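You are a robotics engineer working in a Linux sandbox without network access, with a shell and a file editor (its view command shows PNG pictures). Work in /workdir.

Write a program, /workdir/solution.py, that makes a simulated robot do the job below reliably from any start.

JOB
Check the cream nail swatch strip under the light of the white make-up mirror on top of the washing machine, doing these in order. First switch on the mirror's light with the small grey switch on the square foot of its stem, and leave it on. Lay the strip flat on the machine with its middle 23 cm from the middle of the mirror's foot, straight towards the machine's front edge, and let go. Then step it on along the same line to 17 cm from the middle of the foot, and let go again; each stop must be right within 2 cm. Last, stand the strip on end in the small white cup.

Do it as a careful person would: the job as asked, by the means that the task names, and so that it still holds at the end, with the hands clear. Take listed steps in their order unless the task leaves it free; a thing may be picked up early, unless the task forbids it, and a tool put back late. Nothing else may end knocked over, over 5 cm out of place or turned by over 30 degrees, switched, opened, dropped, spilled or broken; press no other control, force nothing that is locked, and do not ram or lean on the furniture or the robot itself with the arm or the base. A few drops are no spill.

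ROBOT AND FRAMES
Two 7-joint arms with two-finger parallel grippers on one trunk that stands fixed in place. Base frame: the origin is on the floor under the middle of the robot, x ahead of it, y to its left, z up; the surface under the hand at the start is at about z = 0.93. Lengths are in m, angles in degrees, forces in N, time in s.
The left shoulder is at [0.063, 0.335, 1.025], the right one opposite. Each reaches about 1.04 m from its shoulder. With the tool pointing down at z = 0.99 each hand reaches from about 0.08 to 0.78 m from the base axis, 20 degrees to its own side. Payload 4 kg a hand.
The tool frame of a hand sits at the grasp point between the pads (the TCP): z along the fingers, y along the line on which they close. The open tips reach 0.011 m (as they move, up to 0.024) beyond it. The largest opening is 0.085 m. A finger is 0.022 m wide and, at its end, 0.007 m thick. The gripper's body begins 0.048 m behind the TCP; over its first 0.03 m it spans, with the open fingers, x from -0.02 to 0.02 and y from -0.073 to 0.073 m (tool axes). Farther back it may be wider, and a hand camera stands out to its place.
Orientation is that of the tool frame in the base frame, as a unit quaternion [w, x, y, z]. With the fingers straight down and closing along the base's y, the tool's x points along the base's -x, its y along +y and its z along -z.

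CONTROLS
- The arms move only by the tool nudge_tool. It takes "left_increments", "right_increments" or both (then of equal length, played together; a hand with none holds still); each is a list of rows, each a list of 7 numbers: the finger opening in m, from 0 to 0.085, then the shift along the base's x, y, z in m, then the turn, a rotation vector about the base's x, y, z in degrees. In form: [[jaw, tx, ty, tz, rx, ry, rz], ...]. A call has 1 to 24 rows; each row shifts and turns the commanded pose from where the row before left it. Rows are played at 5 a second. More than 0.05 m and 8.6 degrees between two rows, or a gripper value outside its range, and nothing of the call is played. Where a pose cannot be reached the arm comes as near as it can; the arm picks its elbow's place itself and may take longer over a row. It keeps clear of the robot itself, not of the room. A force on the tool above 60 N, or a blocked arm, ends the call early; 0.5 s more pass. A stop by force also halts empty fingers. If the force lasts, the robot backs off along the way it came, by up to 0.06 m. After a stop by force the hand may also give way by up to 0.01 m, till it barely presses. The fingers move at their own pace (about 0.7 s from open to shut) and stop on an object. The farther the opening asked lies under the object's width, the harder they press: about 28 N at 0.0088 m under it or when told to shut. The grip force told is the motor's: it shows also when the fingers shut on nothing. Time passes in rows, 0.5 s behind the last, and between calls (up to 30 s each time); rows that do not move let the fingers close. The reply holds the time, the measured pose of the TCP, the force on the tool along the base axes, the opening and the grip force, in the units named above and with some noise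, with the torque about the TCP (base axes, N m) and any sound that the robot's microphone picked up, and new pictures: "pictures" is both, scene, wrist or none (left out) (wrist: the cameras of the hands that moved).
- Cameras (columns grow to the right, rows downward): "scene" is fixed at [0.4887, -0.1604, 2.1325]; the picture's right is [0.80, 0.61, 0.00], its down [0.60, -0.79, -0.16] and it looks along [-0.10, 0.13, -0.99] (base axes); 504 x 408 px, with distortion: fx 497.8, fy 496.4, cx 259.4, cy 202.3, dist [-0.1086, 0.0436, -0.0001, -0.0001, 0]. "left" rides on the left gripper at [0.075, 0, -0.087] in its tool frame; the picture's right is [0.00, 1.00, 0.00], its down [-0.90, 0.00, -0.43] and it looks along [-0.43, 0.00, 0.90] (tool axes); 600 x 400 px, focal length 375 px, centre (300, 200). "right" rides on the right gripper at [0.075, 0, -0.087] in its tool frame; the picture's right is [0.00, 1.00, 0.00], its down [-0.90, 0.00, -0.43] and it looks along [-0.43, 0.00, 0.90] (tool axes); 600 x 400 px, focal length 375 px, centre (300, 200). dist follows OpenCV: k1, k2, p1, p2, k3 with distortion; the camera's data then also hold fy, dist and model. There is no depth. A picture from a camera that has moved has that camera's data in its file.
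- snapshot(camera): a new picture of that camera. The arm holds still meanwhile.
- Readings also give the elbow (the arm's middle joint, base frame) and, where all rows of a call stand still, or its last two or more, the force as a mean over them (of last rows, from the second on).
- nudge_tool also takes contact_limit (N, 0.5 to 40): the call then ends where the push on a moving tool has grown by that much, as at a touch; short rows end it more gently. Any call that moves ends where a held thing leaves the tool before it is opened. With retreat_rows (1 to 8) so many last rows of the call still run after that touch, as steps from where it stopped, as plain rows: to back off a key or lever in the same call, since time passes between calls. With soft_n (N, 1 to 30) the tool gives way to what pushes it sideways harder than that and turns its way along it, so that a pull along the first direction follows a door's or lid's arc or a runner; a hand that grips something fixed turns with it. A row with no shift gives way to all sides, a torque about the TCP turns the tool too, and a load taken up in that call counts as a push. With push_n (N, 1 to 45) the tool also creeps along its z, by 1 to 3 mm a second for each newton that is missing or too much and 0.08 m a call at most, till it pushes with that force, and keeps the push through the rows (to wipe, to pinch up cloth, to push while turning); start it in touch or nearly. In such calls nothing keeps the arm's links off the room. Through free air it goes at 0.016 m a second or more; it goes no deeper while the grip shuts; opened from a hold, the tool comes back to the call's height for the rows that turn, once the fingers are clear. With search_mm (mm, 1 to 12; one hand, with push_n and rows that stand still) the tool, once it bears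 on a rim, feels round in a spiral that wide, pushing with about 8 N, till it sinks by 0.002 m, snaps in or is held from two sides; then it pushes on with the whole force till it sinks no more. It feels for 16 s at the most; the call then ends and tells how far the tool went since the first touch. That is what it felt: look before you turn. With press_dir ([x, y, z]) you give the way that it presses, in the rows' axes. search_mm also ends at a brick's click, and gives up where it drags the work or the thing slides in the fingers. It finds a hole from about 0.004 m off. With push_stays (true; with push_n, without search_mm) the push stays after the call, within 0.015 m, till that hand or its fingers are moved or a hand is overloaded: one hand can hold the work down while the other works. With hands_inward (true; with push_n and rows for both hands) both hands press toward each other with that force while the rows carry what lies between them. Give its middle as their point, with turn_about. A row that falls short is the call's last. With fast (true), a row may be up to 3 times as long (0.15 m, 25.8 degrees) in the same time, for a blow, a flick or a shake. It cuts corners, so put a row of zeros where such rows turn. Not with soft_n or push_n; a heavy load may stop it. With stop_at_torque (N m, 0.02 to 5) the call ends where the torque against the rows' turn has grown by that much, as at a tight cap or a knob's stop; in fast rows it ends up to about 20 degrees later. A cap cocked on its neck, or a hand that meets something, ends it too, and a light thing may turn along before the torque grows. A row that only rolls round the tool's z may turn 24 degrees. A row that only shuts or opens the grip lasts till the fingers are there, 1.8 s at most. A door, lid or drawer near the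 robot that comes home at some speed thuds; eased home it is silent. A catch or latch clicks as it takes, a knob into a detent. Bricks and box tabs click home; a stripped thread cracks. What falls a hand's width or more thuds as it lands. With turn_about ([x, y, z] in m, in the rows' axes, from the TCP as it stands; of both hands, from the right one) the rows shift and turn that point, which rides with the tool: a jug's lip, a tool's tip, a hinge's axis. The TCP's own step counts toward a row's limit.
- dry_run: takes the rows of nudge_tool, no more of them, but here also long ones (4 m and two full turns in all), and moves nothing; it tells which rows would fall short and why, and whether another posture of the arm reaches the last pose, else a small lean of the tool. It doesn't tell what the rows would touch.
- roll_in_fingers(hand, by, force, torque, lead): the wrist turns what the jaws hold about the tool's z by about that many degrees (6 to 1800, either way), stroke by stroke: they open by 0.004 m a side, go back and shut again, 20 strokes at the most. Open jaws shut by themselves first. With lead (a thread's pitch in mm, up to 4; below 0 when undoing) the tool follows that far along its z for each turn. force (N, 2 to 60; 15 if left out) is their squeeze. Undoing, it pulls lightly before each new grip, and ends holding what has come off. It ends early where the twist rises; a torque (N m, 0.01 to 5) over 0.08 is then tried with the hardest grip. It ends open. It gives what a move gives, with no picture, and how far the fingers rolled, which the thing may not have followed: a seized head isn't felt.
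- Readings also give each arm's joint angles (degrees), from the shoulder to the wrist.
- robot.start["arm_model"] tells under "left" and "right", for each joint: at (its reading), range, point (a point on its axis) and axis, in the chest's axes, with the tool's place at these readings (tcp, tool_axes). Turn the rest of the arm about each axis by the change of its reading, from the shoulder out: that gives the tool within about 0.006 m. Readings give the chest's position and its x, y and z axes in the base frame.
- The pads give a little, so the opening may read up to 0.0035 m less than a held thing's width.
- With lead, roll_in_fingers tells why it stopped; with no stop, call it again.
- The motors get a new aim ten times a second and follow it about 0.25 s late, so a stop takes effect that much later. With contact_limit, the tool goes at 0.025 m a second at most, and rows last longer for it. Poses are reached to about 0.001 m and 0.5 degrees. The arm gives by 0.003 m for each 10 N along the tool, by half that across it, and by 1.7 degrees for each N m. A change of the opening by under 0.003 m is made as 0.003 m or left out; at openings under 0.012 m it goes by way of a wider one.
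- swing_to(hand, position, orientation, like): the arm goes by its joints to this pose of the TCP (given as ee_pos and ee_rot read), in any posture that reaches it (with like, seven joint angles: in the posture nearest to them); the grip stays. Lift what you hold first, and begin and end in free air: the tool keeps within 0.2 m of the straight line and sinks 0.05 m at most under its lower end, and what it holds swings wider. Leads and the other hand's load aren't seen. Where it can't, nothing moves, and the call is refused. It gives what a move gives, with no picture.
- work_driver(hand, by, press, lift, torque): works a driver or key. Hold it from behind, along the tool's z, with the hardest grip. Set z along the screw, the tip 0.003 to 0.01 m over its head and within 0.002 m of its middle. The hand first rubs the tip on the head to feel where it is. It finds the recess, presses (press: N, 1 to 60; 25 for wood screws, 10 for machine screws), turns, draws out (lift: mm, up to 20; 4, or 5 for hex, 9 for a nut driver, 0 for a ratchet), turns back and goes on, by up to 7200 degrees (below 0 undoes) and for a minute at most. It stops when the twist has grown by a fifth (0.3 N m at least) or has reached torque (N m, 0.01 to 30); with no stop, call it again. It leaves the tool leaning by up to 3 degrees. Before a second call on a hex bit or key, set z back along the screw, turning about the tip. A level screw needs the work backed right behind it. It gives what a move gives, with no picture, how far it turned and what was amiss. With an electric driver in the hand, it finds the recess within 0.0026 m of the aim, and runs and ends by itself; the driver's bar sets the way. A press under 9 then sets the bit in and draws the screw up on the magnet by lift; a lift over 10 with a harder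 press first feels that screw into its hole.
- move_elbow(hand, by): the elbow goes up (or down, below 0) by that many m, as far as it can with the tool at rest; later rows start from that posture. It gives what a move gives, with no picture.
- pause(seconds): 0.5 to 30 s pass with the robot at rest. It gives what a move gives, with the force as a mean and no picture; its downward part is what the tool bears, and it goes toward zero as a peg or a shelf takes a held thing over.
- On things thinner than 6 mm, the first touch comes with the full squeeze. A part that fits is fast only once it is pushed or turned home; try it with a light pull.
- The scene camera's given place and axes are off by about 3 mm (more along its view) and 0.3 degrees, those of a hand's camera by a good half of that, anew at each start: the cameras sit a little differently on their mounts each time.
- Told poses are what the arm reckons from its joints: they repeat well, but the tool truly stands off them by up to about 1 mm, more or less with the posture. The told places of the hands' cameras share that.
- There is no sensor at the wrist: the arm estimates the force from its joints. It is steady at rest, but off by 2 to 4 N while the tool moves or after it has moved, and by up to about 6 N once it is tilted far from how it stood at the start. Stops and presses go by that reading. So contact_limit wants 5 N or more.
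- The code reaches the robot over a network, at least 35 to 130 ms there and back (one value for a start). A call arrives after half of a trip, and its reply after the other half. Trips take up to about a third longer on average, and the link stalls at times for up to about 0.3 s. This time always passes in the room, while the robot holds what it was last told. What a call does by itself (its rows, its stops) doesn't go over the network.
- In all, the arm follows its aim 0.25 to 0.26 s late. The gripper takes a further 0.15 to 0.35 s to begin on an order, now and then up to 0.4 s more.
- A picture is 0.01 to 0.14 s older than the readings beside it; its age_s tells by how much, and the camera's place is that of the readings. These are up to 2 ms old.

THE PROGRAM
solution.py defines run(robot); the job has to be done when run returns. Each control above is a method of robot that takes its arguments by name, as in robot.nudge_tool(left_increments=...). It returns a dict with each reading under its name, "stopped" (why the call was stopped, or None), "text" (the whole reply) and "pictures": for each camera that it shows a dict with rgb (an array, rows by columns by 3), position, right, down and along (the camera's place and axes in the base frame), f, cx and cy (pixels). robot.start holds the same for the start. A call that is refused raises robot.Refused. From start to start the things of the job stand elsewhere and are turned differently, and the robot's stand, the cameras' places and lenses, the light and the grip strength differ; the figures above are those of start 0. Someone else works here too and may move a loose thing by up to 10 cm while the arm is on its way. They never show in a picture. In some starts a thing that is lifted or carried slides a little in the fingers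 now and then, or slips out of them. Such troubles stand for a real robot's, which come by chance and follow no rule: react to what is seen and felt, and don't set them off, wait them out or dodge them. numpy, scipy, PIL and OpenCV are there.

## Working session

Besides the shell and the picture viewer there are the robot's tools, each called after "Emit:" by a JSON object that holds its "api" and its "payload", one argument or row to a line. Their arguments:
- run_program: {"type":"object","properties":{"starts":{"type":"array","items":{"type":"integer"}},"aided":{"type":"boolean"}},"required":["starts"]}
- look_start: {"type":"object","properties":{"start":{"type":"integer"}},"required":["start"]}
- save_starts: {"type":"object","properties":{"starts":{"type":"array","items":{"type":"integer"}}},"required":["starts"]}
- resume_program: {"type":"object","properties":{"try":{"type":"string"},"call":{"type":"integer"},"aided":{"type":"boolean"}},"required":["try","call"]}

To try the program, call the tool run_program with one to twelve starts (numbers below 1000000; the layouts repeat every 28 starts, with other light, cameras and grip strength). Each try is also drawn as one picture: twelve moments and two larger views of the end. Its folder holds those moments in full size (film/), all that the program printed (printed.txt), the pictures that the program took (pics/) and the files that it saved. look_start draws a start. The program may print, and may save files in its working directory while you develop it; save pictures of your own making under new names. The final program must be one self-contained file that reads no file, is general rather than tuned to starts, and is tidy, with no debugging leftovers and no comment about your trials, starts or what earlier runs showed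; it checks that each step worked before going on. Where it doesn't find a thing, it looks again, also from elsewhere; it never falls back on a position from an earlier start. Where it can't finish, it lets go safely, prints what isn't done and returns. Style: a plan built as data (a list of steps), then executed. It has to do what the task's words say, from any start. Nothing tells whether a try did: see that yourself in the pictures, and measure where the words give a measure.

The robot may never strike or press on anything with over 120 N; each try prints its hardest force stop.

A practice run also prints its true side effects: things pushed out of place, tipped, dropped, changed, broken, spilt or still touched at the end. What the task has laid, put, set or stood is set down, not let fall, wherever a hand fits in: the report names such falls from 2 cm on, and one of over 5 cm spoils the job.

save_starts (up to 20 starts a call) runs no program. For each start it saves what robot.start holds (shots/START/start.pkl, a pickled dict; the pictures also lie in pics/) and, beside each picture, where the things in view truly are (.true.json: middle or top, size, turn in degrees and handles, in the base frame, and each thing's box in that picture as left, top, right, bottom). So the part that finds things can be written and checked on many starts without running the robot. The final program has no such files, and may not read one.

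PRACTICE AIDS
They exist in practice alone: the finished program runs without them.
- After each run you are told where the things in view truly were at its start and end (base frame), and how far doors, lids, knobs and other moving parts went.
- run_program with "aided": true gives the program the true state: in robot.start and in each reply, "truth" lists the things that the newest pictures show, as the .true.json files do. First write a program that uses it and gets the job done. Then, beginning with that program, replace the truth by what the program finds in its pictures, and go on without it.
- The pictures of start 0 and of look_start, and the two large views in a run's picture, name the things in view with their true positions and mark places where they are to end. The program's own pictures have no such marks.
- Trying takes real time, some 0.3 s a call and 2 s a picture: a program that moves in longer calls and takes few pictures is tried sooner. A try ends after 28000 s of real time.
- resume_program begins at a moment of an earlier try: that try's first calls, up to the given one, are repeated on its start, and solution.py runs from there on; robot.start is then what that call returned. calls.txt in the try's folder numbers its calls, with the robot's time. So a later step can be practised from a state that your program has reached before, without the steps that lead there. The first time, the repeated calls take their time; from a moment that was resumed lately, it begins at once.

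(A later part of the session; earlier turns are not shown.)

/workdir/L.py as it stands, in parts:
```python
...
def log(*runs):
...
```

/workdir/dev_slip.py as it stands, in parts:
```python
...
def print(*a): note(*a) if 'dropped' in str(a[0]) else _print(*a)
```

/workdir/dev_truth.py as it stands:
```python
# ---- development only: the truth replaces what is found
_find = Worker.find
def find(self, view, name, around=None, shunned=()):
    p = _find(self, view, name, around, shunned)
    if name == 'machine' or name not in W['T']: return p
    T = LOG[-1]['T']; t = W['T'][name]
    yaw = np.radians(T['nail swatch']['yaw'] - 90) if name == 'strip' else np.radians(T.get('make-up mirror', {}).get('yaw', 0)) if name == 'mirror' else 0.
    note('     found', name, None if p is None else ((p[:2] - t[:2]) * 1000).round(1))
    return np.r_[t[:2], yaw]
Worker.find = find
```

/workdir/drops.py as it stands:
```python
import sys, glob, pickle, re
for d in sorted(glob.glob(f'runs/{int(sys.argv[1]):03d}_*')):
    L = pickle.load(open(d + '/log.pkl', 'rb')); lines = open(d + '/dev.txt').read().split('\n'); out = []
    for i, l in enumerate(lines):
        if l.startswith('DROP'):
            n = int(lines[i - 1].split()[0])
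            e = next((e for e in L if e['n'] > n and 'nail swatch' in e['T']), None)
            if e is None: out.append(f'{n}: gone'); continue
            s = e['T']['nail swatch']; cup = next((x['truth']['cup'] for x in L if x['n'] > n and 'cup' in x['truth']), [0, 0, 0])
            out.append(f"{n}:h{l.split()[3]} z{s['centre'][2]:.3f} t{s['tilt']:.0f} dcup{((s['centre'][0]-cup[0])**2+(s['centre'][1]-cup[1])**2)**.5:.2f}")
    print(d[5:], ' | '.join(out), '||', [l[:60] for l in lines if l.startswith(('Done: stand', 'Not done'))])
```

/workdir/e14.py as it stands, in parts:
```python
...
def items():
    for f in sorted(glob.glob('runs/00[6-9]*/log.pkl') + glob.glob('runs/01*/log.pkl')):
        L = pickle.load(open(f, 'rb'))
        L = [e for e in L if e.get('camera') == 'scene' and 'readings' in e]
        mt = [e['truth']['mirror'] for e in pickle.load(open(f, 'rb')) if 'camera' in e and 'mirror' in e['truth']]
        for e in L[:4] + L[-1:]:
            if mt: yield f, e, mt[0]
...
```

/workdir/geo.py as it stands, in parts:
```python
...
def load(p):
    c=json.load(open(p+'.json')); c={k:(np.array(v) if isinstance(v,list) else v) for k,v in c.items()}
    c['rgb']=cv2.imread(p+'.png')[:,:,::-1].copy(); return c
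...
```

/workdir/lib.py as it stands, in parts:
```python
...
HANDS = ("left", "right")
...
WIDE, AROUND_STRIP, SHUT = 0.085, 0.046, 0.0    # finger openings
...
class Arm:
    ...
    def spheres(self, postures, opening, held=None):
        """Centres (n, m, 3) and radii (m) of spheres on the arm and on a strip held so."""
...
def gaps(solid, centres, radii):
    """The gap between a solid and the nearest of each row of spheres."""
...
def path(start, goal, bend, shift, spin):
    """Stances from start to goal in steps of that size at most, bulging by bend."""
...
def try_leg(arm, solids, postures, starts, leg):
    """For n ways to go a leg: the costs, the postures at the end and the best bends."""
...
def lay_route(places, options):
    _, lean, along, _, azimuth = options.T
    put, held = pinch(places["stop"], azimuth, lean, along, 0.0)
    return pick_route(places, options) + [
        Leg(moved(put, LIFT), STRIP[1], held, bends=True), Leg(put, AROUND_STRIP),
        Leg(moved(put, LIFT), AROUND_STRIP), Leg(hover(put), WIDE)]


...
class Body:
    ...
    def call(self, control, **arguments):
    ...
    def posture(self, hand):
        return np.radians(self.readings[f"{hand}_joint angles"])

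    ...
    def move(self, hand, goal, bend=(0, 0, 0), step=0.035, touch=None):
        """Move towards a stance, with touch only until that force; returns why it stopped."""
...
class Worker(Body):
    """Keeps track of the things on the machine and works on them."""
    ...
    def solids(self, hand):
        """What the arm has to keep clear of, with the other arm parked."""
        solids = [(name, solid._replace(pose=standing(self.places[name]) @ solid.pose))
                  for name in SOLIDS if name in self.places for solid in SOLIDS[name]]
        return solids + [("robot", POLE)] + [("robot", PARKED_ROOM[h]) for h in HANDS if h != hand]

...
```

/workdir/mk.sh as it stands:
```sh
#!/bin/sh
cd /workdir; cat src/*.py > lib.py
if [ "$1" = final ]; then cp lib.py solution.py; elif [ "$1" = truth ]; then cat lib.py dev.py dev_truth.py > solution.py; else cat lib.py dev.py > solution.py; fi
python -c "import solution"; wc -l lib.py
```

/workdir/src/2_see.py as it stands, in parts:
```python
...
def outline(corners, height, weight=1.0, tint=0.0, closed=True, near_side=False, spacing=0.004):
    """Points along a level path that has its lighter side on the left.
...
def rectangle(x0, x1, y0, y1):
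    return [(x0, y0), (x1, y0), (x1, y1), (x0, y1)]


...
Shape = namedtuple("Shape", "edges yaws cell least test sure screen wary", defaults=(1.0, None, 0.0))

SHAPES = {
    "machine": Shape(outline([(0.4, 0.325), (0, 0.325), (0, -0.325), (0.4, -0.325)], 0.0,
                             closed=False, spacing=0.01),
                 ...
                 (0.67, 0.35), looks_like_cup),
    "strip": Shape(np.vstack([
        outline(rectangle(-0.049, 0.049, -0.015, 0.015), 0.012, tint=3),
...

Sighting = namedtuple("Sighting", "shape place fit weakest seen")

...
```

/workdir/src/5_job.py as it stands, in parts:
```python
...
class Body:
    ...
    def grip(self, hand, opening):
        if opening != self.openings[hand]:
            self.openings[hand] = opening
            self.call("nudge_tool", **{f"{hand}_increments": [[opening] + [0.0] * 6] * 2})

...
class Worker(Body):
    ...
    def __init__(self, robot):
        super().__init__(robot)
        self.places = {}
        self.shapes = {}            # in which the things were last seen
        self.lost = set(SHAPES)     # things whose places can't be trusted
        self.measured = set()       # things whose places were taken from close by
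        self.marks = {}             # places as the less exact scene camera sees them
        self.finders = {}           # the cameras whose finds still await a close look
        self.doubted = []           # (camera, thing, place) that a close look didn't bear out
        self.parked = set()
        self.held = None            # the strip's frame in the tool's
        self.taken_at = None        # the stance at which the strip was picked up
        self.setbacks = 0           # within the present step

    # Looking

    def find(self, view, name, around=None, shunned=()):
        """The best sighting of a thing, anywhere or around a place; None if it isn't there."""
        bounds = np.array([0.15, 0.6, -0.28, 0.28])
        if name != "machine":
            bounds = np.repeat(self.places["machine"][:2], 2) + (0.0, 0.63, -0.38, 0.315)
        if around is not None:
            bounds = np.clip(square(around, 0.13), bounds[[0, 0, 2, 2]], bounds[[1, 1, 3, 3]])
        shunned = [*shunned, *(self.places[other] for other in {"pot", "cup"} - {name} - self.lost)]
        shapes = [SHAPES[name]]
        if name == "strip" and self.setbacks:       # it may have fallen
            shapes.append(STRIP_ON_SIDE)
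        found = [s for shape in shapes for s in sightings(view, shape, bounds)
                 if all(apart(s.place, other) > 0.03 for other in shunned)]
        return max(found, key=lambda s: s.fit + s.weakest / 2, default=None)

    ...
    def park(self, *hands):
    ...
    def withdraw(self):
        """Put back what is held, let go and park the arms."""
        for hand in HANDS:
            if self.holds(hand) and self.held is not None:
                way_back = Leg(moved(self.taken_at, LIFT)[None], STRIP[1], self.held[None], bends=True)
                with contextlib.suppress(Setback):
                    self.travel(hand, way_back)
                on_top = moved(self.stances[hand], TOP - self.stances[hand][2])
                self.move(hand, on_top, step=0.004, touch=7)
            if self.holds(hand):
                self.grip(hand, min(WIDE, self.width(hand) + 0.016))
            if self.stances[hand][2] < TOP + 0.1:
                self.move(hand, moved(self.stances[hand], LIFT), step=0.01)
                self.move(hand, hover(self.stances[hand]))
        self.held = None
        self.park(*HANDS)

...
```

```bash
cd /workdir; cat > e34.py <<'E'
from L import *
import json
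R=pickle.load(open('e31.pkl','rb'))
f=lambda r:r['fit']-.3*(1-r['seen'])
M={}
for e in log(8,9,10,11,12,14,15,16):
    if 'machine' in e['places']: M[e['id'].split(':')[0]]=e['places']['machine']
for key in ('plain','lab'):
  F=[r for r in R if r['key']==key and r['d']>.06 and f(r)>.55 and r['weak']>.2]
  d=np.array([[*(r['place'][:2]-M[r['id'].split(':')[0]][:2]),f(r),r['weak']] for r in F]); print(key,len(d)); print(d[np.argsort(d[:,0])][:14].round(3)); print(np.percentile(d[:,0],[10,50,90]))
out=[]
for s in range(28):
    T={t['name']:t for t in (lambda j:j['things'] if isinstance(j,dict) and 'things' in j else j)(json.load(open(glob.glob(f'shots/{s}/pics/*scene.true.json')[0])))}
    m=[v for k,v in M.items() if int(k.split('/')[1])%28==s]
    out.append((s,T['nail swatch']['centre'][:2],T['mirror light switch']['pivot'][:2] if 'mirror light switch' in T else None,m[0][:2].round(2).tolist() if m else None))
for o in out: print(o)
E
python3 e34.py
```

```text
plain 82
[[ 0.145 -0.361  0.558  0.214]
 [ 0.198 -0.356  0.574  0.252]
 [ 0.198 -0.359  0.554  0.212]
 [ 0.199 -0.361  0.554  0.248]
 [ 0.436 -0.017  0.573  0.755]
 [ 0.612 -0.216  0.622  0.562]
 [ 0.612 -0.217  0.621  0.566]
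 [ 0.612 -0.217  0.577  0.598]
 [ 0.613 -0.213  0.606  0.439]
 [ 0.615 -0.209  0.701  0.767]
 [ 0.615 -0.211  0.623  0.379]
 [ 0.615 -0.209  0.689  0.744]
 [ 0.615 -0.209  0.69   0.745]
 [ 0.615 -0.209  0.69   0.742]]
[0.61302263 0.61962263 0.62477263]
lab 79
[[ 0.018  0.229  0.56   0.289]
 [ 0.021  0.213  0.565  0.257]
 [ 0.141  0.192  0.552  0.245]
 [ 0.615 -0.213  0.575  0.47 ]
 [ 0.618 -0.208  0.586  0.487]
 [ 0.618 -0.206  0.571  0.432]
 [ 0.619 -0.209  0.572  0.508]
 [ 0.619 -0.21   0.622  0.463]
 [ 0.619 -0.206  0.609  0.394]
 [ 0.619 -0.209  0.552  0.448]
 [ 0.619 -0.208  0.572  0.447]
 [ 0.619 -0.206  0.562  0.237]
 [ 0.62  -0.202  0.597  0.202]
 [ 0.62  -0.202  0.603  0.304]]
[0.61927263 0.62227263 0.62643263]
(0, [0.368, -0.072], [0.7, -0.113], [0.3, -0.02])
(1, [0.428, -0.126], [0.748, -0.019], [0.3, 0.02])
(2, [0.587, -0.238], [0.716, 0.012], [0.3, -0.07])
(3, [0.549, -0.33], [0.94, -0.097], [0.39, -0.03])
(4, [0.779, -0.194], [0.904, -0.074], [0.34, -0.03])
(5, [0.356, -0.311], [0.708, 0.169], [0.3, -0.02])
(6, [0.408, -0.264], [0.682, -0.106], [0.34, -0.03])
(7, [0.479, -0.243], [0.909, 0.004], [0.35, 0.04])
(8, [0.439, 0.079], [0.919, -0.044], [0.34, 0.02])
(9, [0.516, -0.217], [0.777, -0.158], [0.3, -0.03])
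(10, [0.526, -0.194], [0.891, -0.112], [0.39, -0.02])
(11, [0.418, -0.206], [0.775, 0.013], [0.35, -0.02])
(12, [0.52, -0.051], [0.712, 0.0], [0.3, -0.03])
(13, [0.633, -0.155], [0.684, -0.095], [0.35, -0.02])
(14, [0.544, -0.283], [0.709, 0.012], [0.34, -0.02])
(15, [0.526, -0.113], [0.78, -0.112], [0.35, 0.02])
(16, [0.502, -0.14], [0.766, 0.052], [0.35, -0.02])
(17, [0.348, -0.25], [0.739, -0.02], [0.29, -0.01])
(18, [0.578, -0.234], [0.793, -0.037], [0.34, -0.02])
(19, [0.44, -0.041], [0.818, -0.122], [0.3, -0.07])
(20, [0.558, -0.021], [0.665, -0.196], [0.34, -0.03])
(21, [0.464, 0.032], [0.695, 0.081], [0.3, 0.02])
(22, [0.361, -0.307], [0.663, 0.076], [0.3, -0.02])
(23, [0.55, -0.135], [0.877, -0.169], [0.4, -0.02])
(24, [0.402, -0.006], [0.717, 0.083], [0.31, -0.08])
(25, [0.426, -0.252], [0.89, -0.072], None)
(26, [0.646, -0.096], [0.872, 0.005], None)
(27, [0.523, -0.091], [0.901, -0.054], [0.3, -0.02])
```

```bash
cd /workdir; cat > e35.py <<'E'
import pickle,numpy as np,collections
R=pickle.load(open('e31.pkl','rb'))
for close in (True,False):
 for key in ('lab','plain'):
  B={}
  for r in R:
    if r['key']==key and r['close']==close and r['cam']!='scene' and r['d']<.03 and r['z']<.94 and r['tilt']<90 and r['fit']-.3*(1-r['seen'])>.64 and (r['id'] not in B or B[r['id']]['fit']+B[r['id']]['weak']/2<r['fit']+r['weak']/2): B[r['id']]=r
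  print(close,key,len(B),np.percentile([r['d']*1000 for r in B.values()],[50,90,99,100]).round(1),np.percentile([r['dyaw'] for r in B.values()],[50,90,99,100]).round(1))
# plain shape on strips that lie on their side
for r in R:
    if r['key']=='plain' and r['d']<.06 and .94<r['z']<.95 and r['fit']-.3*(1-r['seen'])>.62: print(r['id'],r['cam'],r['close'],'%.2f %.2f %.2f d%.3f'%(r['fit'],r['weak'],r['seen'],r['d']),r['tilt'])
print()
for r in R:
    if r['key']=='plain' and .008<r['d']<.06 and r['z']<.94 and r['fit']-.3*(1-r['seen'])>.62: print(r['id'],r['cam'],r['close'],'%.2f %.2f %.2f d%.3f'%(r['fit'],r['weak'],r['seen'],r['d']),r['tilt'])
E
python3 e35.py | cut -c1-120 | head -90
```

```text
True lab 260 [1.8 3.1 4.2 4.5] [0.2 0.6 0.8 1. ]
True plain 258 [ 1.7  3.2  4.4 10.6] [0.2 0.6 0.9 1.4]
False lab 160 [ 1.8  3.3  4.5 10.6] [0.2 0.6 1.  1.1]
False plain 158 [1.8 3.3 4.7 8.8] [0.2 0.6 1.  1.2]

8/0:18 left True 0.66 0.27 1.00 d0.014 0
9/30:16 right True 0.72 0.66 0.69 d0.036 0
9/31:21 scene False 0.72 0.70 0.87 d0.009 0
9/34:19 right False 0.70 -0.21 1.00 d0.009 0
9/34:33 right True 0.65 -0.03 1.00 d0.016 0
9/34:53 right False 0.62 -0.10 1.00 d0.012 0
9/35:60 left False 0.65 0.12 1.00 d0.010 0
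9/35:71 scene False 0.76 0.73 0.62 d0.009 0
9/39:26 right True 0.64 0.08 1.00 d0.016 0
11/70:49 scene False 0.63 0.49 0.99 d0.032 0
11/71:113 scene False 0.77 0.75 0.85 d0.009 0
11/71:119 left False 0.62 -0.24 1.00 d0.008 0
11/73:38 right False 0.73 0.66 0.69 d0.036 0
11/73:55 right False 0.72 0.62 0.69 d0.034 0
11/73:80 scene False 0.71 0.69 0.82 d0.012 0
11/73:97 scene False 0.68 0.41 0.95 d0.013 0
12/60:20 right False 0.77 0.37 0.61 d0.036 0
12/76:31 left True 0.68 0.04 1.00 d0.011 0
12/80:49 left True 0.63 0.12 1.00 d0.010 0
14/120:94 scene False 0.67 0.53 1.00 d0.010 0
14/120:96 left True 0.63 0.05 1.00 d0.009 0
14/120:99 left False 0.62 -0.01 1.00 d0.012 0
15/10:67 scene False 0.74 0.69 1.00 d0.009 0
15/10:102 scene False 0.69 0.41 1.00 d0.010 0
15/21:152 right False 0.74 0.35 0.68 d0.022 0
15/3:66 scene False 0.77 0.69 1.00 d0.009 178
15/3:83 scene False 0.65 0.38 1.00 d0.009 0
15/3:89 right False 0.62 0.10 1.00 d0.012 0
15/8:38 left False 0.64 0.02 1.00 d0.010 0
15/8:68 scene False 0.81 0.77 1.00 d0.009 178
15/8:86 scene False 0.81 0.76 1.00 d0.008 178
15/8:119 left True 0.63 -0.01 1.00 d0.012 178
15/8:179 scene False 0.76 0.64 1.00 d0.011 0
16/1:157 right False 0.64 0.10 1.00 d0.011 178
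16/3:65 scene False 0.76 0.67 1.00 d0.009 178
16/3:113 scene False 0.71 0.56 1.00 d0.008 0
16/3:154 right False 0.67 0.10 1.00 d0.010 0
16/3:154 right False 0.68 0.65 0.85 d0.034 0
16/3:165 scene False 0.64 0.39 1.00 d0.008 0
16/8:136 scene False 0.68 0.45 1.00 d0.009 0
16/8:163 left False 0.63 0.08 1.00 d0.011 0
16/8:174 scene False 0.78 0.71 1.00 d0.009 178
16/8:191 scene False 0.72 0.57 1.00 d0.008 0
```

```bash
cd /workdir; python3 - <<'E'
import re
p='src/2_see.py'; s=open(p).read()
old=s[s.index('    "strip": Shape(np.vstack(['):s.index('Sighting = namedtuple')]
new='''    "strip": Shape(np.vstack([STRIP_EDGES, LABEL_EDGES]), np.radians(np.arange(-180, 180, 5)), 0.002,
                   (0.46, -0.15), looks_cream, 0.58, wary=0.2),
}
# How a strip that has fallen may lie.
STRIP_FACE_DOWN = Shape(STRIP_EDGES, np.radians(np.arange(-90, 90, 5)), 0.002,
                        (0.64, 0.2), None, 0.2, wary=0.4)
STRIP_ON_SIDE = Shape(outline(rectangle(-0.0485, 0.0485, -0.006, 0.006), 0.0295, tint=3),
                      np.radians(np.arange(-90, 90, 5)), 0.002, (0.56, 0.38), looks_cream_on_side, wary=0.4)

'''
s=s.replace(old,new)
s=s.replace('''SHAPES = {
''','''STRIP_EDGES = np.vstack([
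    outline(rectangle(-0.049, 0.049, -0.015, 0.015), 0.012, tint=3),
    outline(rectangle(-0.049, 0.049, -0.015, 0.015), 0.0, 0.5, tint=3, near_side=True)])
LABEL_EDGES = outline(rectangle(-0.0445, -0.0145, -0.012, 0.012), 0.015, 0.8, tint=-3)

SHAPES = {
''')
open(p,'w').write(s)
p='src/5_job.py'; s=open(p).read()
s=s.replace('''        self.setbacks = 0           # within the present step
''','''        self.setbacks = 0           # within the present step
        self.troubled = False       # whether there has been a setback at all
''')
s=s.replace("(0.0, 0.63, -0.38, 0.315)","(0.0, 0.6, -0.38, 0.315)")
s=s.replace('''        if name == "strip" and self.setbacks:       # it may have fallen
            shapes.append(STRIP_ON_SIDE)
''','''        if name == "strip" and self.troubled:
            shapes += [STRIP_FACE_DOWN, STRIP_ON_SIDE]
''')
s=s.replace('''        """Put back what is held, let go and park the arms."""
''','''        """Put back what is held, let go and park the arms."""
        self.troubled = True
''')
s=s.replace('''        self.held = None
        self.park(*HANDS)

    # The steps''','''        self.held = None
        self.park(*HANDS)
        for hand in HANDS:
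            self.grip(hand, WIDE)

    # The steps''')
open(p,'w').write(s)
E
./mk.sh; cat > e36.py <<'E'
from L import *
import json
# depth of the things at the starts, against the search bound
M={}
for e in log(8,9,10,11,12,14,15,16):
    if 'machine' in e['places']:
        k=e['id'].split(':')[0]; m=e['places']['machine']
        M.setdefault(k,{})
        for n,p in e['truth'].items(): M[k][n]=max(M[k].get(n,0),p[0]-m[0])
for n in ('mirror','cup','pot','strip'): print(n,sorted(round(v[n],3) for v in M.values() if n in v)[-6:])
E
python3 e36.py
```

```text
1178 lib.py
mirror [np.float64(0.527), np.float64(0.527), np.float64(0.541), np.float64(0.541), np.float64(0.541), np.float64(0.573)]
cup [np.float64(0.377), np.float64(0.387), np.float64(0.44), np.float64(0.478), np.float64(0.478), np.float64(0.491)]
pot [np.float64(0.455), np.float64(0.455), np.float64(0.466), np.float64(0.466), np.float64(0.467), np.float64(0.468)]
strip [np.float64(0.374), np.float64(0.385), np.float64(0.423), np.float64(0.436), np.float64(0.446), np.float64(0.484)]
```

```bash
cd /workdir; ./mk.sh; cat lib.py dev.py dev_slip.py > solution.py; python3 -c "import ast;ast.parse(open('solution.py').read())"
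```

```text
1178 lib.py
```

Emit:
{"api": "run_program", "payload": {
  "starts": [21,17,10,26,25,4],
  "aided": true
}}

```text
start 21: the program ran to its end; ended at 814 s after 447 calls; force stops 0; side effects: nail swatch on the floor; picture: runs/017_start21/film.png
truly, at the start (base frame, m): mirror light switch middle [0.695, 0.08, 0.958], turned to -0.0 degrees (shut 0.0, open 24.0); nail swatch middle [0.464, 0.032, 0.937], turned 90.0 degrees; washer top top [0.625, 0.025, 0.93], turned -90.0 degrees; rinsing cup middle [0.331, 0.151, 0.968], turned 91.0 degrees; make-up mirror head middle [0.658, 0.139, 1.13], turned to 0.0 degrees (shut 0.0, open 60.0); washer soap drawer middle [0.377, 0.241, 0.85], slid to 0.0 (shut 0.0, open 0.2); gel polish pot middle [0.519, -0.26, 0.939], turned 0.0 degrees; washer program dial middle [0.286, 0.03, 0.856], turned to -0.0 degrees (shut 0.0, open 315.0); make-up mirror lid middle [0.628, 0.077, 0.956], turned to -0.0 degrees (shut 0.0, open 92.0); washer power button middle [0.294, -0.155, 0.84], slid to -0.0 (shut 0.0, open 0.002); make-up mirror middle [0.658, 0.113, 1.03], turned 0.0 degrees; washer start button middle [0.294, -0.26, 0.84], slid to -0.0 (shut 0.0, open 0.002)
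truly, at the end (base frame, m): mirror light switch middle [0.695, 0.082, 0.958], turned to 24.0 degrees (shut 0.0, open 24.0); washer top top [0.625, 0.025, 0.93], turned -90.0 degrees; rinsing cup middle [0.329, 0.154, 0.968], turned 90.0 degrees; lint screen middle [0.45, -0.49, 0.954], turned 0.0 degrees; dryer water tank middle [0.368, -0.432, 0.848], slid to 0.0 (shut 0.0, open 0.2); gel polish pot middle [0.519, -0.26, 0.939], turned 0.0 degrees; lint ball middle [0.42, -0.65, 0.935], turned 150.0 degrees; washer soap drawer middle [0.377, 0.241, 0.85], slid to 0.0 (shut 0.0, open 0.2); dryer program dial middle [0.286, -0.645, 0.856], turned to -0.0 degrees (shut 0.0, open 315.0); make-up mirror head middle [0.658, 0.139, 1.13], turned to 0.0 degrees (shut 0.0, open 60.0)
truly, parts that move: mirror light switch turns from 0 (shut) to 24 (open) degrees: -0 at the start, -0 to 24 on the way, 24 at the end; make-up mirror head turns from 0 (shut) to 60 (open) degrees: 0 at the start, 0 to 0 on the way, 0 at the end; washer soap drawer slides from 0 (shut) to 200 (open) mm: 0 at the start, 0 to 0 on the way, 0 at the end; washer program dial turns from 0 (shut) to 315 (open) degrees: -0 at the start, -0 to -0 on the way, -0 at the end; make-up mirror lid turns from 0 (shut) to 92 (open) degrees: -0 at the start, -0 to -0 on the way, -0 at the end; washer power button slides from 0 (shut) to 2 (open) mm: -0 at the start, -0 to -0 on the way, -0 at the end; washer start button slides from 0 (shut) to 2 (open) mm: -0 at the start, -0 to -0 on the way, -0 at the end; dryer water tank slides from 0 (shut) to 200 (open) mm: 0 at the start, 0 to 0 on the way, 0 at the end
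SB stand the strip on end in the cup: not found: strip
SB stand the strip on end in the cup: not found: strip
SB stand the strip on end in the cup: not found: strip
SB stand the strip on end in the cup: not found: strip
SB stand the strip on end in the cup: not found: strip
SB stand the strip on end in the cup: not found: strip
SB stand the strip on end in the cup: not found: strip
SB stand the strip on end in the cup: not found: strip
Not done: stand the strip on end in the cup

start 17: the program ran to its end; ended at 430 s after 189 calls; force stops 0; side effects: none; picture: runs/017_start17/film.png
truly, at the start (base frame, m): mirror light switch middle [0.739, -0.021, 0.958], turned to -0.0 degrees (shut 0.0, open 24.0); nail swatch middle [0.348, -0.25, 0.937], turned 90.0 degrees; washer top top [0.625, -0.025, 0.93], turned -90.0 degrees; rinsing cup middle [0.359, 0.081, 0.968], turned 112.0 degrees; washer soap drawer middle [0.377, 0.191, 0.85], slid to 0.0 (shut 0.0, open 0.2); make-up mirror head middle [0.702, 0.038, 1.13], turned to 0.0 degrees (shut 0.0, open 60.0); gel polish pot middle [0.521, -0.31, 0.939], turned 0.0 degrees; washer program dial middle [0.286, -0.02, 0.856], turned to -0.0 degrees (shut 0.0, open 315.0); washer power button middle [0.294, -0.205, 0.84], slid to -0.0 (shut 0.0, open 0.002); washer start button middle [0.294, -0.31, 0.84], slid to -0.0 (shut 0.0, open 0.002); make-up mirror lid middle [0.672, -0.024, 0.956], turned to -0.0 degrees (shut 0.0, open 92.0); make-up mirror middle [0.702, 0.012, 1.03], turned 0.0 degrees
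truly, at the end (base frame, m): mirror light switch middle [0.738, -0.021, 0.958], turned to 24.0 degrees (shut 0.0, open 24.0); nail swatch middle [0.36, 0.083, 0.989], turned 169.0 degrees; washer top top [0.625, -0.025, 0.93], turned -90.0 degrees; rinsing cup middle [0.359, 0.081, 0.968], turned 112.0 degrees; lint screen middle [0.45, -0.54, 0.954], turned 0.0 degrees; gel polish pot middle [0.521, -0.31, 0.939], turned 0.0 degrees; dryer water tank middle [0.368, -0.482, 0.848], slid to 0.0 (shut 0.0, open 0.2); washer soap drawer middle [0.377, 0.191, 0.85], slid to 0.0 (shut 0.0, open 0.2); dryer program dial middle [0.286, -0.695, 0.856], turned to -0.0 degrees (shut 0.0, open 315.0)
truly, parts that move: mirror light switch turns from 0 (shut) to 24 (open) degrees: -0 at the start, -0 to 24 on the way, 24 at the end; washer soap drawer slides from 0 (shut) to 200 (open) mm: 0 at the start, 0 to 0 on the way, 0 at the end; make-up mirror head turns from 0 (shut) to 60 (open) degrees: 0 at the start, 0 to 0 on the way, 0 at the end; washer program dial turns from 0 (shut) to 315 (open) degrees: -0 at the start, -0 to -0 on the way, -0 at the end; washer power button slides from 0 (shut) to 2 (open) mm: -0 at the start, -0 to -0 on the way, -0 at the end; washer start button slides from 0 (shut) to 2 (open) mm: -0 at the start, -0 to -0 on the way, -0 at the end; make-up mirror lid turns from 0 (shut) to 92 (open) degrees: -0 at the start, -0 to -0 on the way, -0 at the end; dryer water tank slides from 0 (shut) to 200 (open) mm: 0 at the start, 0 to 0 on the way, 0 at the end

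start 10: the program ran to its end; ended at 472 s after 101 calls; force stops 0; side effects: none; picture: runs/017_start10/film.png
truly, at the start (base frame, m): mirror light switch middle [0.891, -0.113, 0.958], turned to -0.0 degrees (shut 0.0, open 24.0); nail swatch middle [0.526, -0.194, 0.937], turned 90.0 degrees; washer top top [0.725, -0.025, 0.93], turned -90.0 degrees; rinsing cup middle [0.779, 0.148, 0.968], turned 166.0 degrees; washer power button middle [0.394, -0.205, 0.84], slid to -0.0 (shut 0.0, open 0.002); washer program dial middle [0.386, -0.02, 0.856], turned to -0.0 degrees (shut 0.0, open 315.0); washer start button middle [0.394, -0.31, 0.84], slid to -0.0 (shut 0.0, open 0.002); washer soap drawer middle [0.477, 0.191, 0.85], slid to 0.0 (shut 0.0, open 0.2)
truly, at the end (base frame, m): mirror light switch middle [0.891, -0.111, 0.958], turned to 24.0 degrees (shut 0.0, open 24.0); nail swatch middle [0.773, 0.049, 0.945], turned -38.0 degrees; washer top top [0.725, -0.025, 0.93], turned -90.0 degrees; rinsing cup middle [0.779, 0.148, 0.968], turned 166.0 degrees; lint screen middle [0.55, -0.54, 0.954], turned 0.0 degrees; washer start button middle [0.394, -0.31, 0.84], slid to -0.0 (shut 0.0, open 0.002); dryer water tank middle [0.468, -0.482, 0.848], slid to 0.0 (shut 0.0, open 0.2); washer power button middle [0.394, -0.205, 0.84], slid to -0.0 (shut 0.0, open 0.002); lint ball middle [0.52, -0.7, 0.935], turned 150.0 degrees; washer soap drawer middle [0.477, 0.191, 0.85], slid to 0.0 (shut 0.0, open 0.2); dryer program dial middle [0.386, -0.695, 0.856], turned to -0.0 degrees (shut 0.0, open 315.0); lint ball middle [0.49, -0.74, 0.935], turned 0.0 degrees
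truly, parts that move: mirror light switch turns from 0 (shut) to 24 (open) degrees: -0 at the start, -0 to 24 on the way, 24 at the end; washer power button slides from 0 (shut) to 2 (open) mm: -0 at the start, -0 to -0 on the way, -0 at the end; washer program dial turns from 0 (shut) to 315 (open) degrees: -0 at the start, -0 to -0 on the way, -0 at the end; washer start button slides from 0 (shut) to 2 (open) mm: -0 at the start, -0 to -0 on the way, -0 at the end; washer soap drawer slides from 0 (shut) to 200 (open) mm: 0 at the start, 0 to 0 on the way, 0 at the end; dryer water tank slides from 0 (shut) to 200 (open) mm: 0 at the start, 0 to 0 on the way, 0 at the end; dryer program dial turns from 0 (shut) to 315 (open) degrees: -0 at the start, -0 to -0 on the way, -0 at the end; make-up mirror lid turns from 0 (shut) to 92 (open) degrees: -0 at the start, -0 to -0 on the way, -0 at the end
SB stand the strip on end in the cup: there is no way to the strip
SB stand the strip on end in the cup: there is no way to the strip
SB stand the strip on end in the cup: there is no way to the strip
SB stand the strip on end in the cup: there is no way to the strip
SB stand the strip on end in the cup: there is no way to the strip
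SB stand the strip on end in the cup: there is no way to the strip
SB stand the strip on end in the cup: there is no way to the strip
SB stand the strip on end in the cup: there is no way to the strip
SB stand the strip on end in the cup: there is no way to the strip
SB stand the strip on end in the cup: there is no way to the strip
Not done: stand the strip on end in the cup

start 26: the program ran to its end; ended at 619 s after 229 calls; force stops 0; side effects: none; picture: runs/017_start26/film.png
truly, at the start (base frame, m): mirror light switch middle [0.872, 0.004, 0.958], turned to -0.0 degrees (shut 0.0, open 24.0); nail swatch middle [0.646, -0.096, 0.937], turned 90.0 degrees; washer top top [0.725, 0.025, 0.93], turned -90.0 degrees; rinsing cup middle [0.544, 0.308, 0.968], turned 143.0 degrees; washer power button middle [0.394, -0.155, 0.84], slid to -0.0 (shut 0.0, open 0.002); washer start button middle [0.394, -0.26, 0.84], slid to -0.0 (shut 0.0, open 0.002); washer program dial middle [0.386, 0.03, 0.856], turned to -0.0 degrees (shut 0.0, open 315.0); washer soap drawer middle [0.477, 0.241, 0.85], slid to 0.0 (shut 0.0, open 0.2)
truly, at the end (base frame, m): mirror light switch middle [0.872, 0.006, 0.958], turned to 24.0 degrees (shut 0.0, open 24.0); nail swatch middle [0.543, 0.309, 0.989], turned -100.0 degrees; washer top top [0.725, 0.025, 0.93], turned -90.0 degrees; rinsing cup middle [0.544, 0.308, 0.968], turned 143.0 degrees; lint screen middle [0.55, -0.49, 0.954], turned 0.0 degrees; dryer water tank middle [0.468, -0.432, 0.848], slid to 0.0 (shut 0.0, open 0.2); washer start button middle [0.394, -0.26, 0.84], slid to -0.0 (shut 0.0, open 0.002); lint ball middle [0.52, -0.65, 0.935], turned 150.0 degrees; dryer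 program dial middle [0.386, -0.645, 0.856], turned to -0.0 degrees (shut 0.0, open 315.0); washer soap drawer middle [0.477, 0.241, 0.85], slid to 0.0 (shut 0.0, open 0.2); lint ball middle [0.49, -0.69, 0.935], turned 0.0 degrees; washer power button middle [0.394, -0.155, 0.84], slid to -0.0 (shut 0.0, open 0.002); lint ball middle [0.55, -0.73, 0.935], turned 50.0 degrees; lint ball middle [0.62, -0.68, 0.935], turned 100.0 degrees
truly, parts that move: mirror light switch turns from 0 (shut) to 24 (open) degrees: -0 at the start, -0 to 24 on the way, 24 at the end; washer power button slides from 0 (shut) to 2 (open) mm: -0 at the start, -0 to -0 on the way, -0 at the end; washer start button slides from 0 (shut) to 2 (open) mm: -0 at the start, -0 to -0 on the way, -0 at the end; washer program dial turns from 0 (shut) to 315 (open) degrees: -0 at the start, -0 to -0 on the way, -0 at the end; washer soap drawer slides from 0 (shut) to 200 (open) mm: 0 at the start, 0 to 0 on the way, 0 at the end; dryer water tank slides from 0 (shut) to 200 (open) mm: 0 at the start, 0 to 0 on the way, 0 at the end; dryer program dial turns from 0 (shut) to 315 (open) degrees: -0 at the start, -0 to -0 on the way, -0 at the end; make-up mirror head turns from 0 (shut) to 60 (open) degrees: 0 at the start, 0 to 0 on the way, 0 at the end
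SB stand the strip on end in the cup: stopped in row 4 (left hand): the held thing left the tool; the commanded pose is now the measured one

start 25: the program ran to its end; ended at 431 s after 177 calls; force stops 0; side effects: none; picture: runs/017_start25/film.png
truly, at the start (base frame, m): mirror light switch middle [0.89, -0.073, 0.958], turned to -0.0 degrees (shut 0.0, open 24.0); nail swatch middle [0.426, -0.252, 0.937], turned 90.0 degrees; washer top top [0.675, -0.075, 0.93], turned -90.0 degrees; rinsing cup middle [0.657, 0.158, 0.968], turned 42.0 degrees; washer program dial middle [0.336, -0.07, 0.856], turned to -0.0 degrees (shut 0.0, open 315.0); washer soap drawer middle [0.427, 0.141, 0.85], slid to 0.0 (shut 0.0, open 0.2); washer power button middle [0.344, -0.255, 0.84], slid to -0.0 (shut 0.0, open 0.002); washer start button middle [0.344, -0.36, 0.84], slid to -0.0 (shut 0.0, open 0.002)
truly, at the end (base frame, m): mirror light switch middle [0.89, -0.071, 0.958], turned to 24.0 degrees (shut 0.0, open 24.0); nail swatch middle [0.658, 0.161, 0.989], turned 109.0 degrees; washer top top [0.675, -0.075, 0.93], turned -90.0 degrees; rinsing cup middle [0.657, 0.158, 0.968], turned 42.0 degrees; lint screen middle [0.5, -0.59, 0.954], turned 0.0 degrees; dryer water tank middle [0.418, -0.532, 0.848], slid to 0.0 (shut 0.0, open 0.2); water heater dial middle [0.485, 0.698, 0.96], turned to 90.0 degrees (shut 0.0, open 180.0); gel polish pot middle [0.69, -0.36, 0.939], turned 0.0 degrees; washer soap drawer middle [0.427, 0.141, 0.85], slid to 0.0 (shut 0.0, open 0.2); dryer program dial middle [0.336, -0.745, 0.856], turned to -0.0 degrees (shut 0.0, open 315.0)
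truly, parts that move: mirror light switch turns from 0 (shut) to 24 (open) degrees: -0 at the start, -0 to 24 on the way, 24 at the end; washer program dial turns from 0 (shut) to 315 (open) degrees: -0 at the start, -0 to -0 on the way, -0 at the end; washer soap drawer slides from 0 (shut) to 200 (open) mm: 0 at the start, 0 to 0 on the way, 0 at the end; washer power button slides from 0 (shut) to 2 (open) mm: -0 at the start, -0 to -0 on the way, -0 at the end; washer start button slides from 0 (shut) to 2 (open) mm: -0 at the start, -0 to -0 on the way, -0 at the end; water heater dial turns from 0 (shut) to 180 (open) degrees: 90 at the start, 90 to 90 on the way, 90 at the end; dryer water tank slides from 0 (shut) to 200 (open) mm: 0 at the start, 0 to 0 on the way, 0 at the end; make-up mirror lid turns from 0 (shut) to 92 (open) degrees: -0 at the start, -0 to -0 on the way, -0 at the end

start 4: the program ran to its end; ended at 374 s after 158 calls; force stops 0; side effects: none; picture: runs/017_start4/film.png
truly, at the start (base frame, m): mirror light switch middle [0.904, -0.075, 0.958], turned to -0.0 degrees (shut 0.0, open 24.0); nail swatch middle [0.779, -0.194, 0.937], turned 90.0 degrees; washer top top [0.675, -0.025, 0.93], turned -90.0 degrees; rinsing cup middle [0.834, 0.167, 0.968], turned -16.0 degrees; washer program dial middle [0.336, -0.02, 0.856], turned to -0.0 degrees (shut 0.0, open 315.0); washer soap drawer middle [0.427, 0.191, 0.85], slid to 0.0 (shut 0.0, open 0.2); washer power button middle [0.344, -0.205, 0.84], slid to -0.0 (shut 0.0, open 0.002); washer start button middle [0.344, -0.31, 0.84], slid to -0.0 (shut 0.0, open 0.002)
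truly, at the end (base frame, m): mirror light switch middle [0.904, -0.073, 0.958], turned to 24.0 degrees (shut 0.0, open 24.0); nail swatch middle [0.837, 0.166, 0.989], turned -70.0 degrees; washer top top [0.675, -0.025, 0.93], turned -90.0 degrees; rinsing cup middle [0.834, 0.167, 0.968], turned -16.0 degrees; lint screen middle [0.5, -0.54, 0.954], turned 0.0 degrees; dryer water tank middle [0.418, -0.482, 0.848], slid to 0.0 (shut 0.0, open 0.2); washer soap drawer middle [0.427, 0.191, 0.85], slid to 0.0 (shut 0.0, open 0.2); dryer program dial middle [0.336, -0.695, 0.856], turned to -0.0 degrees (shut 0.0, open 315.0); water heater dial middle [0.485, 0.748, 0.96], turned to 90.0 degrees (shut 0.0, open 180.0)
truly, parts that move: mirror light switch turns from 0 (shut) to 24 (open) degrees: -0 at the start, -0 to 24 on the way, 24 at the end; washer program dial turns from 0 (shut) to 315 (open) degrees: -0 at the start, -0 to -0 on the way, -0 at the end; washer soap drawer slides from 0 (shut) to 200 (open) mm: 0 at the start, 0 to 0 on the way, 0 at the end; washer power button slides from 0 (shut) to 2 (open) mm: -0 at the start, -0 to -0 on the way, -0 at the end; washer start button slides from 0 (shut) to 2 (open) mm: -0 at the start, -0 to -0 on the way, -0 at the end; water heater dial turns from 0 (shut) to 180 (open) degrees: 90 at the start, 90 to 90 on the way, 90 at the end; dryer water tank slides from 0 (shut) to 200 (open) mm: 0 at the start, 0 to 0 on the way, 0 at the end; make-up mirror lid turns from 0 (shut) to 92 (open) degrees: -0 at the start, -0 to -0 on the way, -0 at the end
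```

```bash
cd /workdir; python3 drops.py 17; sed -n 62,76p runs/016_start17/calls.txt | cut -c1-260; grep -n "choose" runs/017_start17/dev.txt | head -5
```

```text
017_start10 71:h0.087 z0.937 t0 dcup0.22 | 88:h0.1 z0.945 t90 dcup0.10 || ['Not done: stand the strip on end in the cup']
017_start17 61:h0.078 z0.937 t0 dcup0.14 | 95:h0.076 z0.937 t178 dcup0.20 | 112:h0.08 z0.937 t178 dcup0.12 | 146:h0.114 z0.937 t0 dcup0.18 | 163:h0.114 z0.937 t0 dcup0.19 || ['Done: stand the strip on end in the cup']
017_start21 87:h0.103 z0.937 t178 dcup0.10 | 118:h0.098 z0.937 t0 dcup0.14 | 137:h0.094 z0.937 t178 dcup0.08 | 155:h0.102 z0.007 t178 dcup0.10 || ['Not done: stand the strip on end in the cup']
017_start25 64:h0.079 z0.937 t0 dcup0.17 | 81:h0.073 z0.937 t0 dcup0.14 | 98:h0.083 z0.937 t0 dcup0.06 | 134:h0.084 z0.937 t0 dcup0.17 | 151:h0.079 z0.937 t0 dcup0.14 || ['Done: stand the strip on end in the cup']
017_start26 66:h0.061 z0.937 t0 dcup0.24 | 83:h0.102 z0.937 t178 dcup0.11 | 118:h0.104 z0.937 t178 dcup0.09 | 136:h0.104 z0.937 t0 dcup0.06 | 186:h0.103 z0.945 t90 dcup0.09 || ['Done: stand the strip on end in the cup']
017_start4 64:h0.083 z0.945 t90 dcup0.19 | 81:h0.092 z0.937 t0 dcup0.28 | 98:h0.075 z0.937 t178 dcup0.17 | 115:h0.081 z0.937 t0 dcup0.10 | 132:h0.072 z0.937 t178 dcup0.12 || ['Done: stand the strip on end in the cup']
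62 134.8 s nudge_tool
63 136.5 s nudge_tool
64 137.9 s nudge_tool
65 139.0 s nudge_tool
66 141.8 s nudge_tool
67 143.5 s nudge_tool
68 144.7 s nudge_tool
69 146.5 s nudge_tool
70 148.2 s nudge_tool
71 148.3 s snapshot
72 148.6 s snapshot
73 149.2 s snapshot
74 160.2 s nudge_tool
75 160.3 s snapshot
76 162.1 s nudge_tool
5:  -> choose 2.5s ('right', array([[1.0472, 0.8727]]))
27:  -> choose 2.7s ('right', array([[ 0.  ,  0.  , -0.02,  0.  ,  0.  ]]))
61:  -> choose 3.0s ('right', array([[ 0.    ,  0.5236, -0.02  ,  0.    ,  0.    ]]))
95:  -> choose 3.5s ('right', array([[ 0.    ,  0.5236, -0.039 ,  0.    ,  1.7453,  3.1416, -0.06  ]]))
96:  -> choose 3.3s ('right', array([[ 0.    ,  0.5236, -0.039 ,  0.    ,  1.7453,  3.1416, -0.06  ]]))
```

```bash
cd /workdir; cat > dev_replay.py <<'E'

def run(robot):
    import pickle
    start = dict(robot.start); start.setdefault('arm_model', pickle.load(open('/workdir/shots/17/start.pkl','rb'))['arm_model'])
    for k in ('chest position','chest axes'): start.setdefault(k, pickle.load(open('/workdir/shots/17/start.pkl','rb'))[k])
    robot.start = start
    w = Worker(robot); w.parked = {'right'}
    w.places = dict(machine=np.array([.297,-.019,.002]), mirror=np.array([.701,.014,0]), pot=np.array([.522,-.305,0]), cup=np.array([.357,.087,0]), strip=np.array([.469,.008,-np.pi]), stop=np.array([.531,.01,0]))
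    leg = lay_route(w.places, np.array([[0,.7854,.02,0,0]]))[0]
    cost, _, bend = try_leg(w.arms['left'], w.solids('left'), w.posture('left')[None], w.stances['left'][None], leg)
    S = path(w.stances['left'], leg.goal[0], bend[0], 0.035, 0.12)
    print('bend', bend, cost, len(S))
    for s in list(S[2::2]) + [S[-1]]:
        w.move('left', s)
        r = w.call('snapshot', camera='scene')
        c = [t['centre'] for t in r.get('truth', []) if t['name'] == 'rinsing cup']
        cen, rad = w.arms['left'].spheres(w.posture('left')[None], WIDE)
        g = [gaps(so, cen, rad)[0] for n, so in w.solids('left') if n == 'cup'][0]
        print(r['left_ee_pos'], c, round(float(g), 3))
E
cat lib.py dev_replay.py > solution.py
```

```text
(no output)
```

Emit:
{"api": "resume_program", "payload": {
  "try": "016_start17",
  "call": 56,
  "aided": true
}}

```text
start 17: the program crashed; ended at 123 s after 2 calls; force stops 0; side effects: none; picture: runs/018_start17/film.png
truly, at the start (base frame, m): mirror light switch middle [0.739, -0.021, 0.958], turned to -0.0 degrees (shut 0.0, open 24.0); nail swatch middle [0.348, -0.25, 0.937], turned 90.0 degrees; washer top top [0.625, -0.025, 0.93], turned -90.0 degrees; rinsing cup middle [0.359, 0.081, 0.968], turned 112.0 degrees; washer soap drawer middle [0.377, 0.191, 0.85], slid to 0.0 (shut 0.0, open 0.2); make-up mirror head middle [0.702, 0.038, 1.13], turned to 0.0 degrees (shut 0.0, open 60.0); gel polish pot middle [0.521, -0.31, 0.939], turned 0.0 degrees; washer program dial middle [0.286, -0.02, 0.856], turned to -0.0 degrees (shut 0.0, open 315.0); washer power button middle [0.294, -0.205, 0.84], slid to -0.0 (shut 0.0, open 0.002); washer start button middle [0.294, -0.31, 0.84], slid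 to -0.0 (shut 0.0, open 0.002); make-up mirror lid middle [0.672, -0.024, 0.956], turned to -0.0 degrees (shut 0.0, open 92.0); make-up mirror middle [0.702, 0.012, 1.03], turned 0.0 degrees
truly, at the end (base frame, m): mirror light switch middle [0.739, -0.02, 0.958], turned to 24.0 degrees (shut 0.0, open 24.0); nail swatch middle [0.47, 0.009, 0.937], turned -90.0 degrees; washer top top [0.625, -0.025, 0.93], turned -90.0 degrees; rinsing cup middle [0.359, 0.081, 0.968], turned 112.0 degrees; lint screen middle [0.45, -0.54, 0.954], turned 0.0 degrees; gel polish pot middle [0.521, -0.31, 0.939], turned 0.0 degrees; dryer water tank middle [0.368, -0.482, 0.848], slid to 0.0 (shut 0.0, open 0.2); washer soap drawer middle [0.377, 0.191, 0.85], slid to 0.0 (shut 0.0, open 0.2); dryer program dial middle [0.286, -0.695, 0.856], turned to -0.0 degrees (shut 0.0, open 315.0)
truly, parts that move: mirror light switch turns from 0 (shut) to 24 (open) degrees: -0 at the start, -0 to 24 on the way, 24 at the end; washer soap drawer slides from 0 (shut) to 200 (open) mm: 0 at the start, 0 to 0 on the way, 0 at the end; make-up mirror head turns from 0 (shut) to 60 (open) degrees: 0 at the start, 0 to 0 on the way, 0 at the end; washer program dial turns from 0 (shut) to 315 (open) degrees: -0 at the start, -0 to -0 on the way, -0 at the end; washer power button slides from 0 (shut) to 2 (open) mm: -0 at the start, -0 to -0 on the way, -0 at the end; washer start button slides from 0 (shut) to 2 (open) mm: -0 at the start, -0 to -0 on the way, -0 at the end; make-up mirror lid turns from 0 (shut) to 92 (open) degrees: -0 at the start, -0 to -0 on the way, -0 at the end; dryer water tank slides from 0 (shut) to 200 (open) mm: 0 at the start, 0 to 0 on the way, 0 at the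 end
bend [[0. 0. 0.]] [0.22955236] 14
Traceback (most recent call last):
  File "solution.py", line 1197, in run
    print(r['left_ee_pos'], c, round(float(g), 3))
          ~^^^^^^^^^^^^^^^
KeyError: 'left_ee_pos'
```

```bash
cd /workdir; sed -i "s/print(r\['left_ee_pos'\]/print(w.readings['left_ee_pos']/" dev_replay.py; cat lib.py dev_replay.py > solution.py
```

```text
(no output)
```

Emit:
{"api": "resume_program", "payload": {
  "try": "016_start17",
  "call": 56,
  "aided": true
}}

```text
start 17: the program ran to its end; ended at 130 s after 14 calls; force stops 0; side effects: none; picture: runs/019_start17/film.png
truly, at the start (base frame, m): mirror light switch middle [0.739, -0.021, 0.958], turned to -0.0 degrees (shut 0.0, open 24.0); nail swatch middle [0.348, -0.25, 0.937], turned 90.0 degrees; washer top top [0.625, -0.025, 0.93], turned -90.0 degrees; rinsing cup middle [0.359, 0.081, 0.968], turned 112.0 degrees; washer soap drawer middle [0.377, 0.191, 0.85], slid to 0.0 (shut 0.0, open 0.2); make-up mirror head middle [0.702, 0.038, 1.13], turned to 0.0 degrees (shut 0.0, open 60.0); gel polish pot middle [0.521, -0.31, 0.939], turned 0.0 degrees; washer program dial middle [0.286, -0.02, 0.856], turned to -0.0 degrees (shut 0.0, open 315.0); washer power button middle [0.294, -0.205, 0.84], slid to -0.0 (shut 0.0, open 0.002); washer start button middle [0.294, -0.31, 0.84], slid to -0.0 (shut 0.0, open 0.002); make-up mirror lid middle [0.672, -0.024, 0.956], turned to -0.0 degrees (shut 0.0, open 92.0); make-up mirror middle [0.702, 0.012, 1.03], turned 0.0 degrees
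truly, at the end (base frame, m): mirror light switch middle [0.739, -0.02, 0.958], turned to 24.0 degrees (shut 0.0, open 24.0); nail swatch middle [0.47, 0.009, 0.937], turned -90.0 degrees; washer top top [0.625, -0.025, 0.93], turned -90.0 degrees; rinsing cup middle [0.344, 0.026, 0.968], turned 111.0 degrees; washer program dial middle [0.286, -0.02, 0.856], turned to -0.0 degrees (shut 0.0, open 315.0); make-up mirror lid middle [0.672, -0.024, 0.956], turned to -0.0 degrees (shut 0.0, open 92.0); lint screen middle [0.45, -0.54, 0.954], turned 0.0 degrees; washer soap drawer middle [0.377, 0.191, 0.85], slid to 0.0 (shut 0.0, open 0.2); make-up mirror head middle [0.702, 0.037, 1.13], turned to 0.0 degrees (shut 0.0, open 60.0); make-up mirror middle [0.702, 0.011, 1.03], turned 0.0 degrees; gel polish pot middle [0.521, -0.31, 0.939], turned 0.0 degrees; dryer water tank middle [0.368, -0.482, 0.848], slid to 0.0 (shut 0.0, open 0.2); dryer program dial middle [0.286, -0.695, 0.856], turned to -0.0 degrees (shut 0.0, open 315.0)
truly, parts that move: mirror light switch turns from 0 (shut) to 24 (open) degrees: -0 at the start, -0 to 24 on the way, 24 at the end; washer soap drawer slides from 0 (shut) to 200 (open) mm: 0 at the start, 0 to 0 on the way, 0 at the end; make-up mirror head turns from 0 (shut) to 60 (open) degrees: 0 at the start, 0 to 0 on the way, 0 at the end; washer program dial turns from 0 (shut) to 315 (open) degrees: -0 at the start, -0 to -0 on the way, -0 at the end; washer power button slides from 0 (shut) to 2 (open) mm: -0 at the start, -0 to -0 on the way, -0 at the end; washer start button slides from 0 (shut) to 2 (open) mm: -0 at the start, -0 to -0 on the way, -0 at the end; make-up mirror lid turns from 0 (shut) to 92 (open) degrees: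 -0 at the start, -0 to -0 on the way, -0 at the end; dryer water tank slides from 0 (shut) to 200 (open) mm: 0 at the start, 0 to 0 on the way, 0 at the end
bend [[0. 0. 0.]] [0.22955236] 14
[0.3465, 0.3554, 1.1368] [[0.359, 0.081, 0.968]] 0.225
[0.3611, 0.2928, 1.1204] [[0.359, 0.081, 0.968]] 0.163
[0.3755, 0.2293, 1.1053] [[0.359, 0.081, 0.968]] 0.109
[0.3905, 0.1662, 1.0892] [[0.359, 0.081, 0.968]] 0.07
[0.4053, 0.1028, 1.0732] [[0.344, 0.026, 0.968]] 0.058
[0.4195, 0.0399, 1.0579] [[0.344, 0.026, 0.968]] 0.05
[0.4275, 0.008, 1.05] [[0.344, 0.026, 0.968]] 0.053
```

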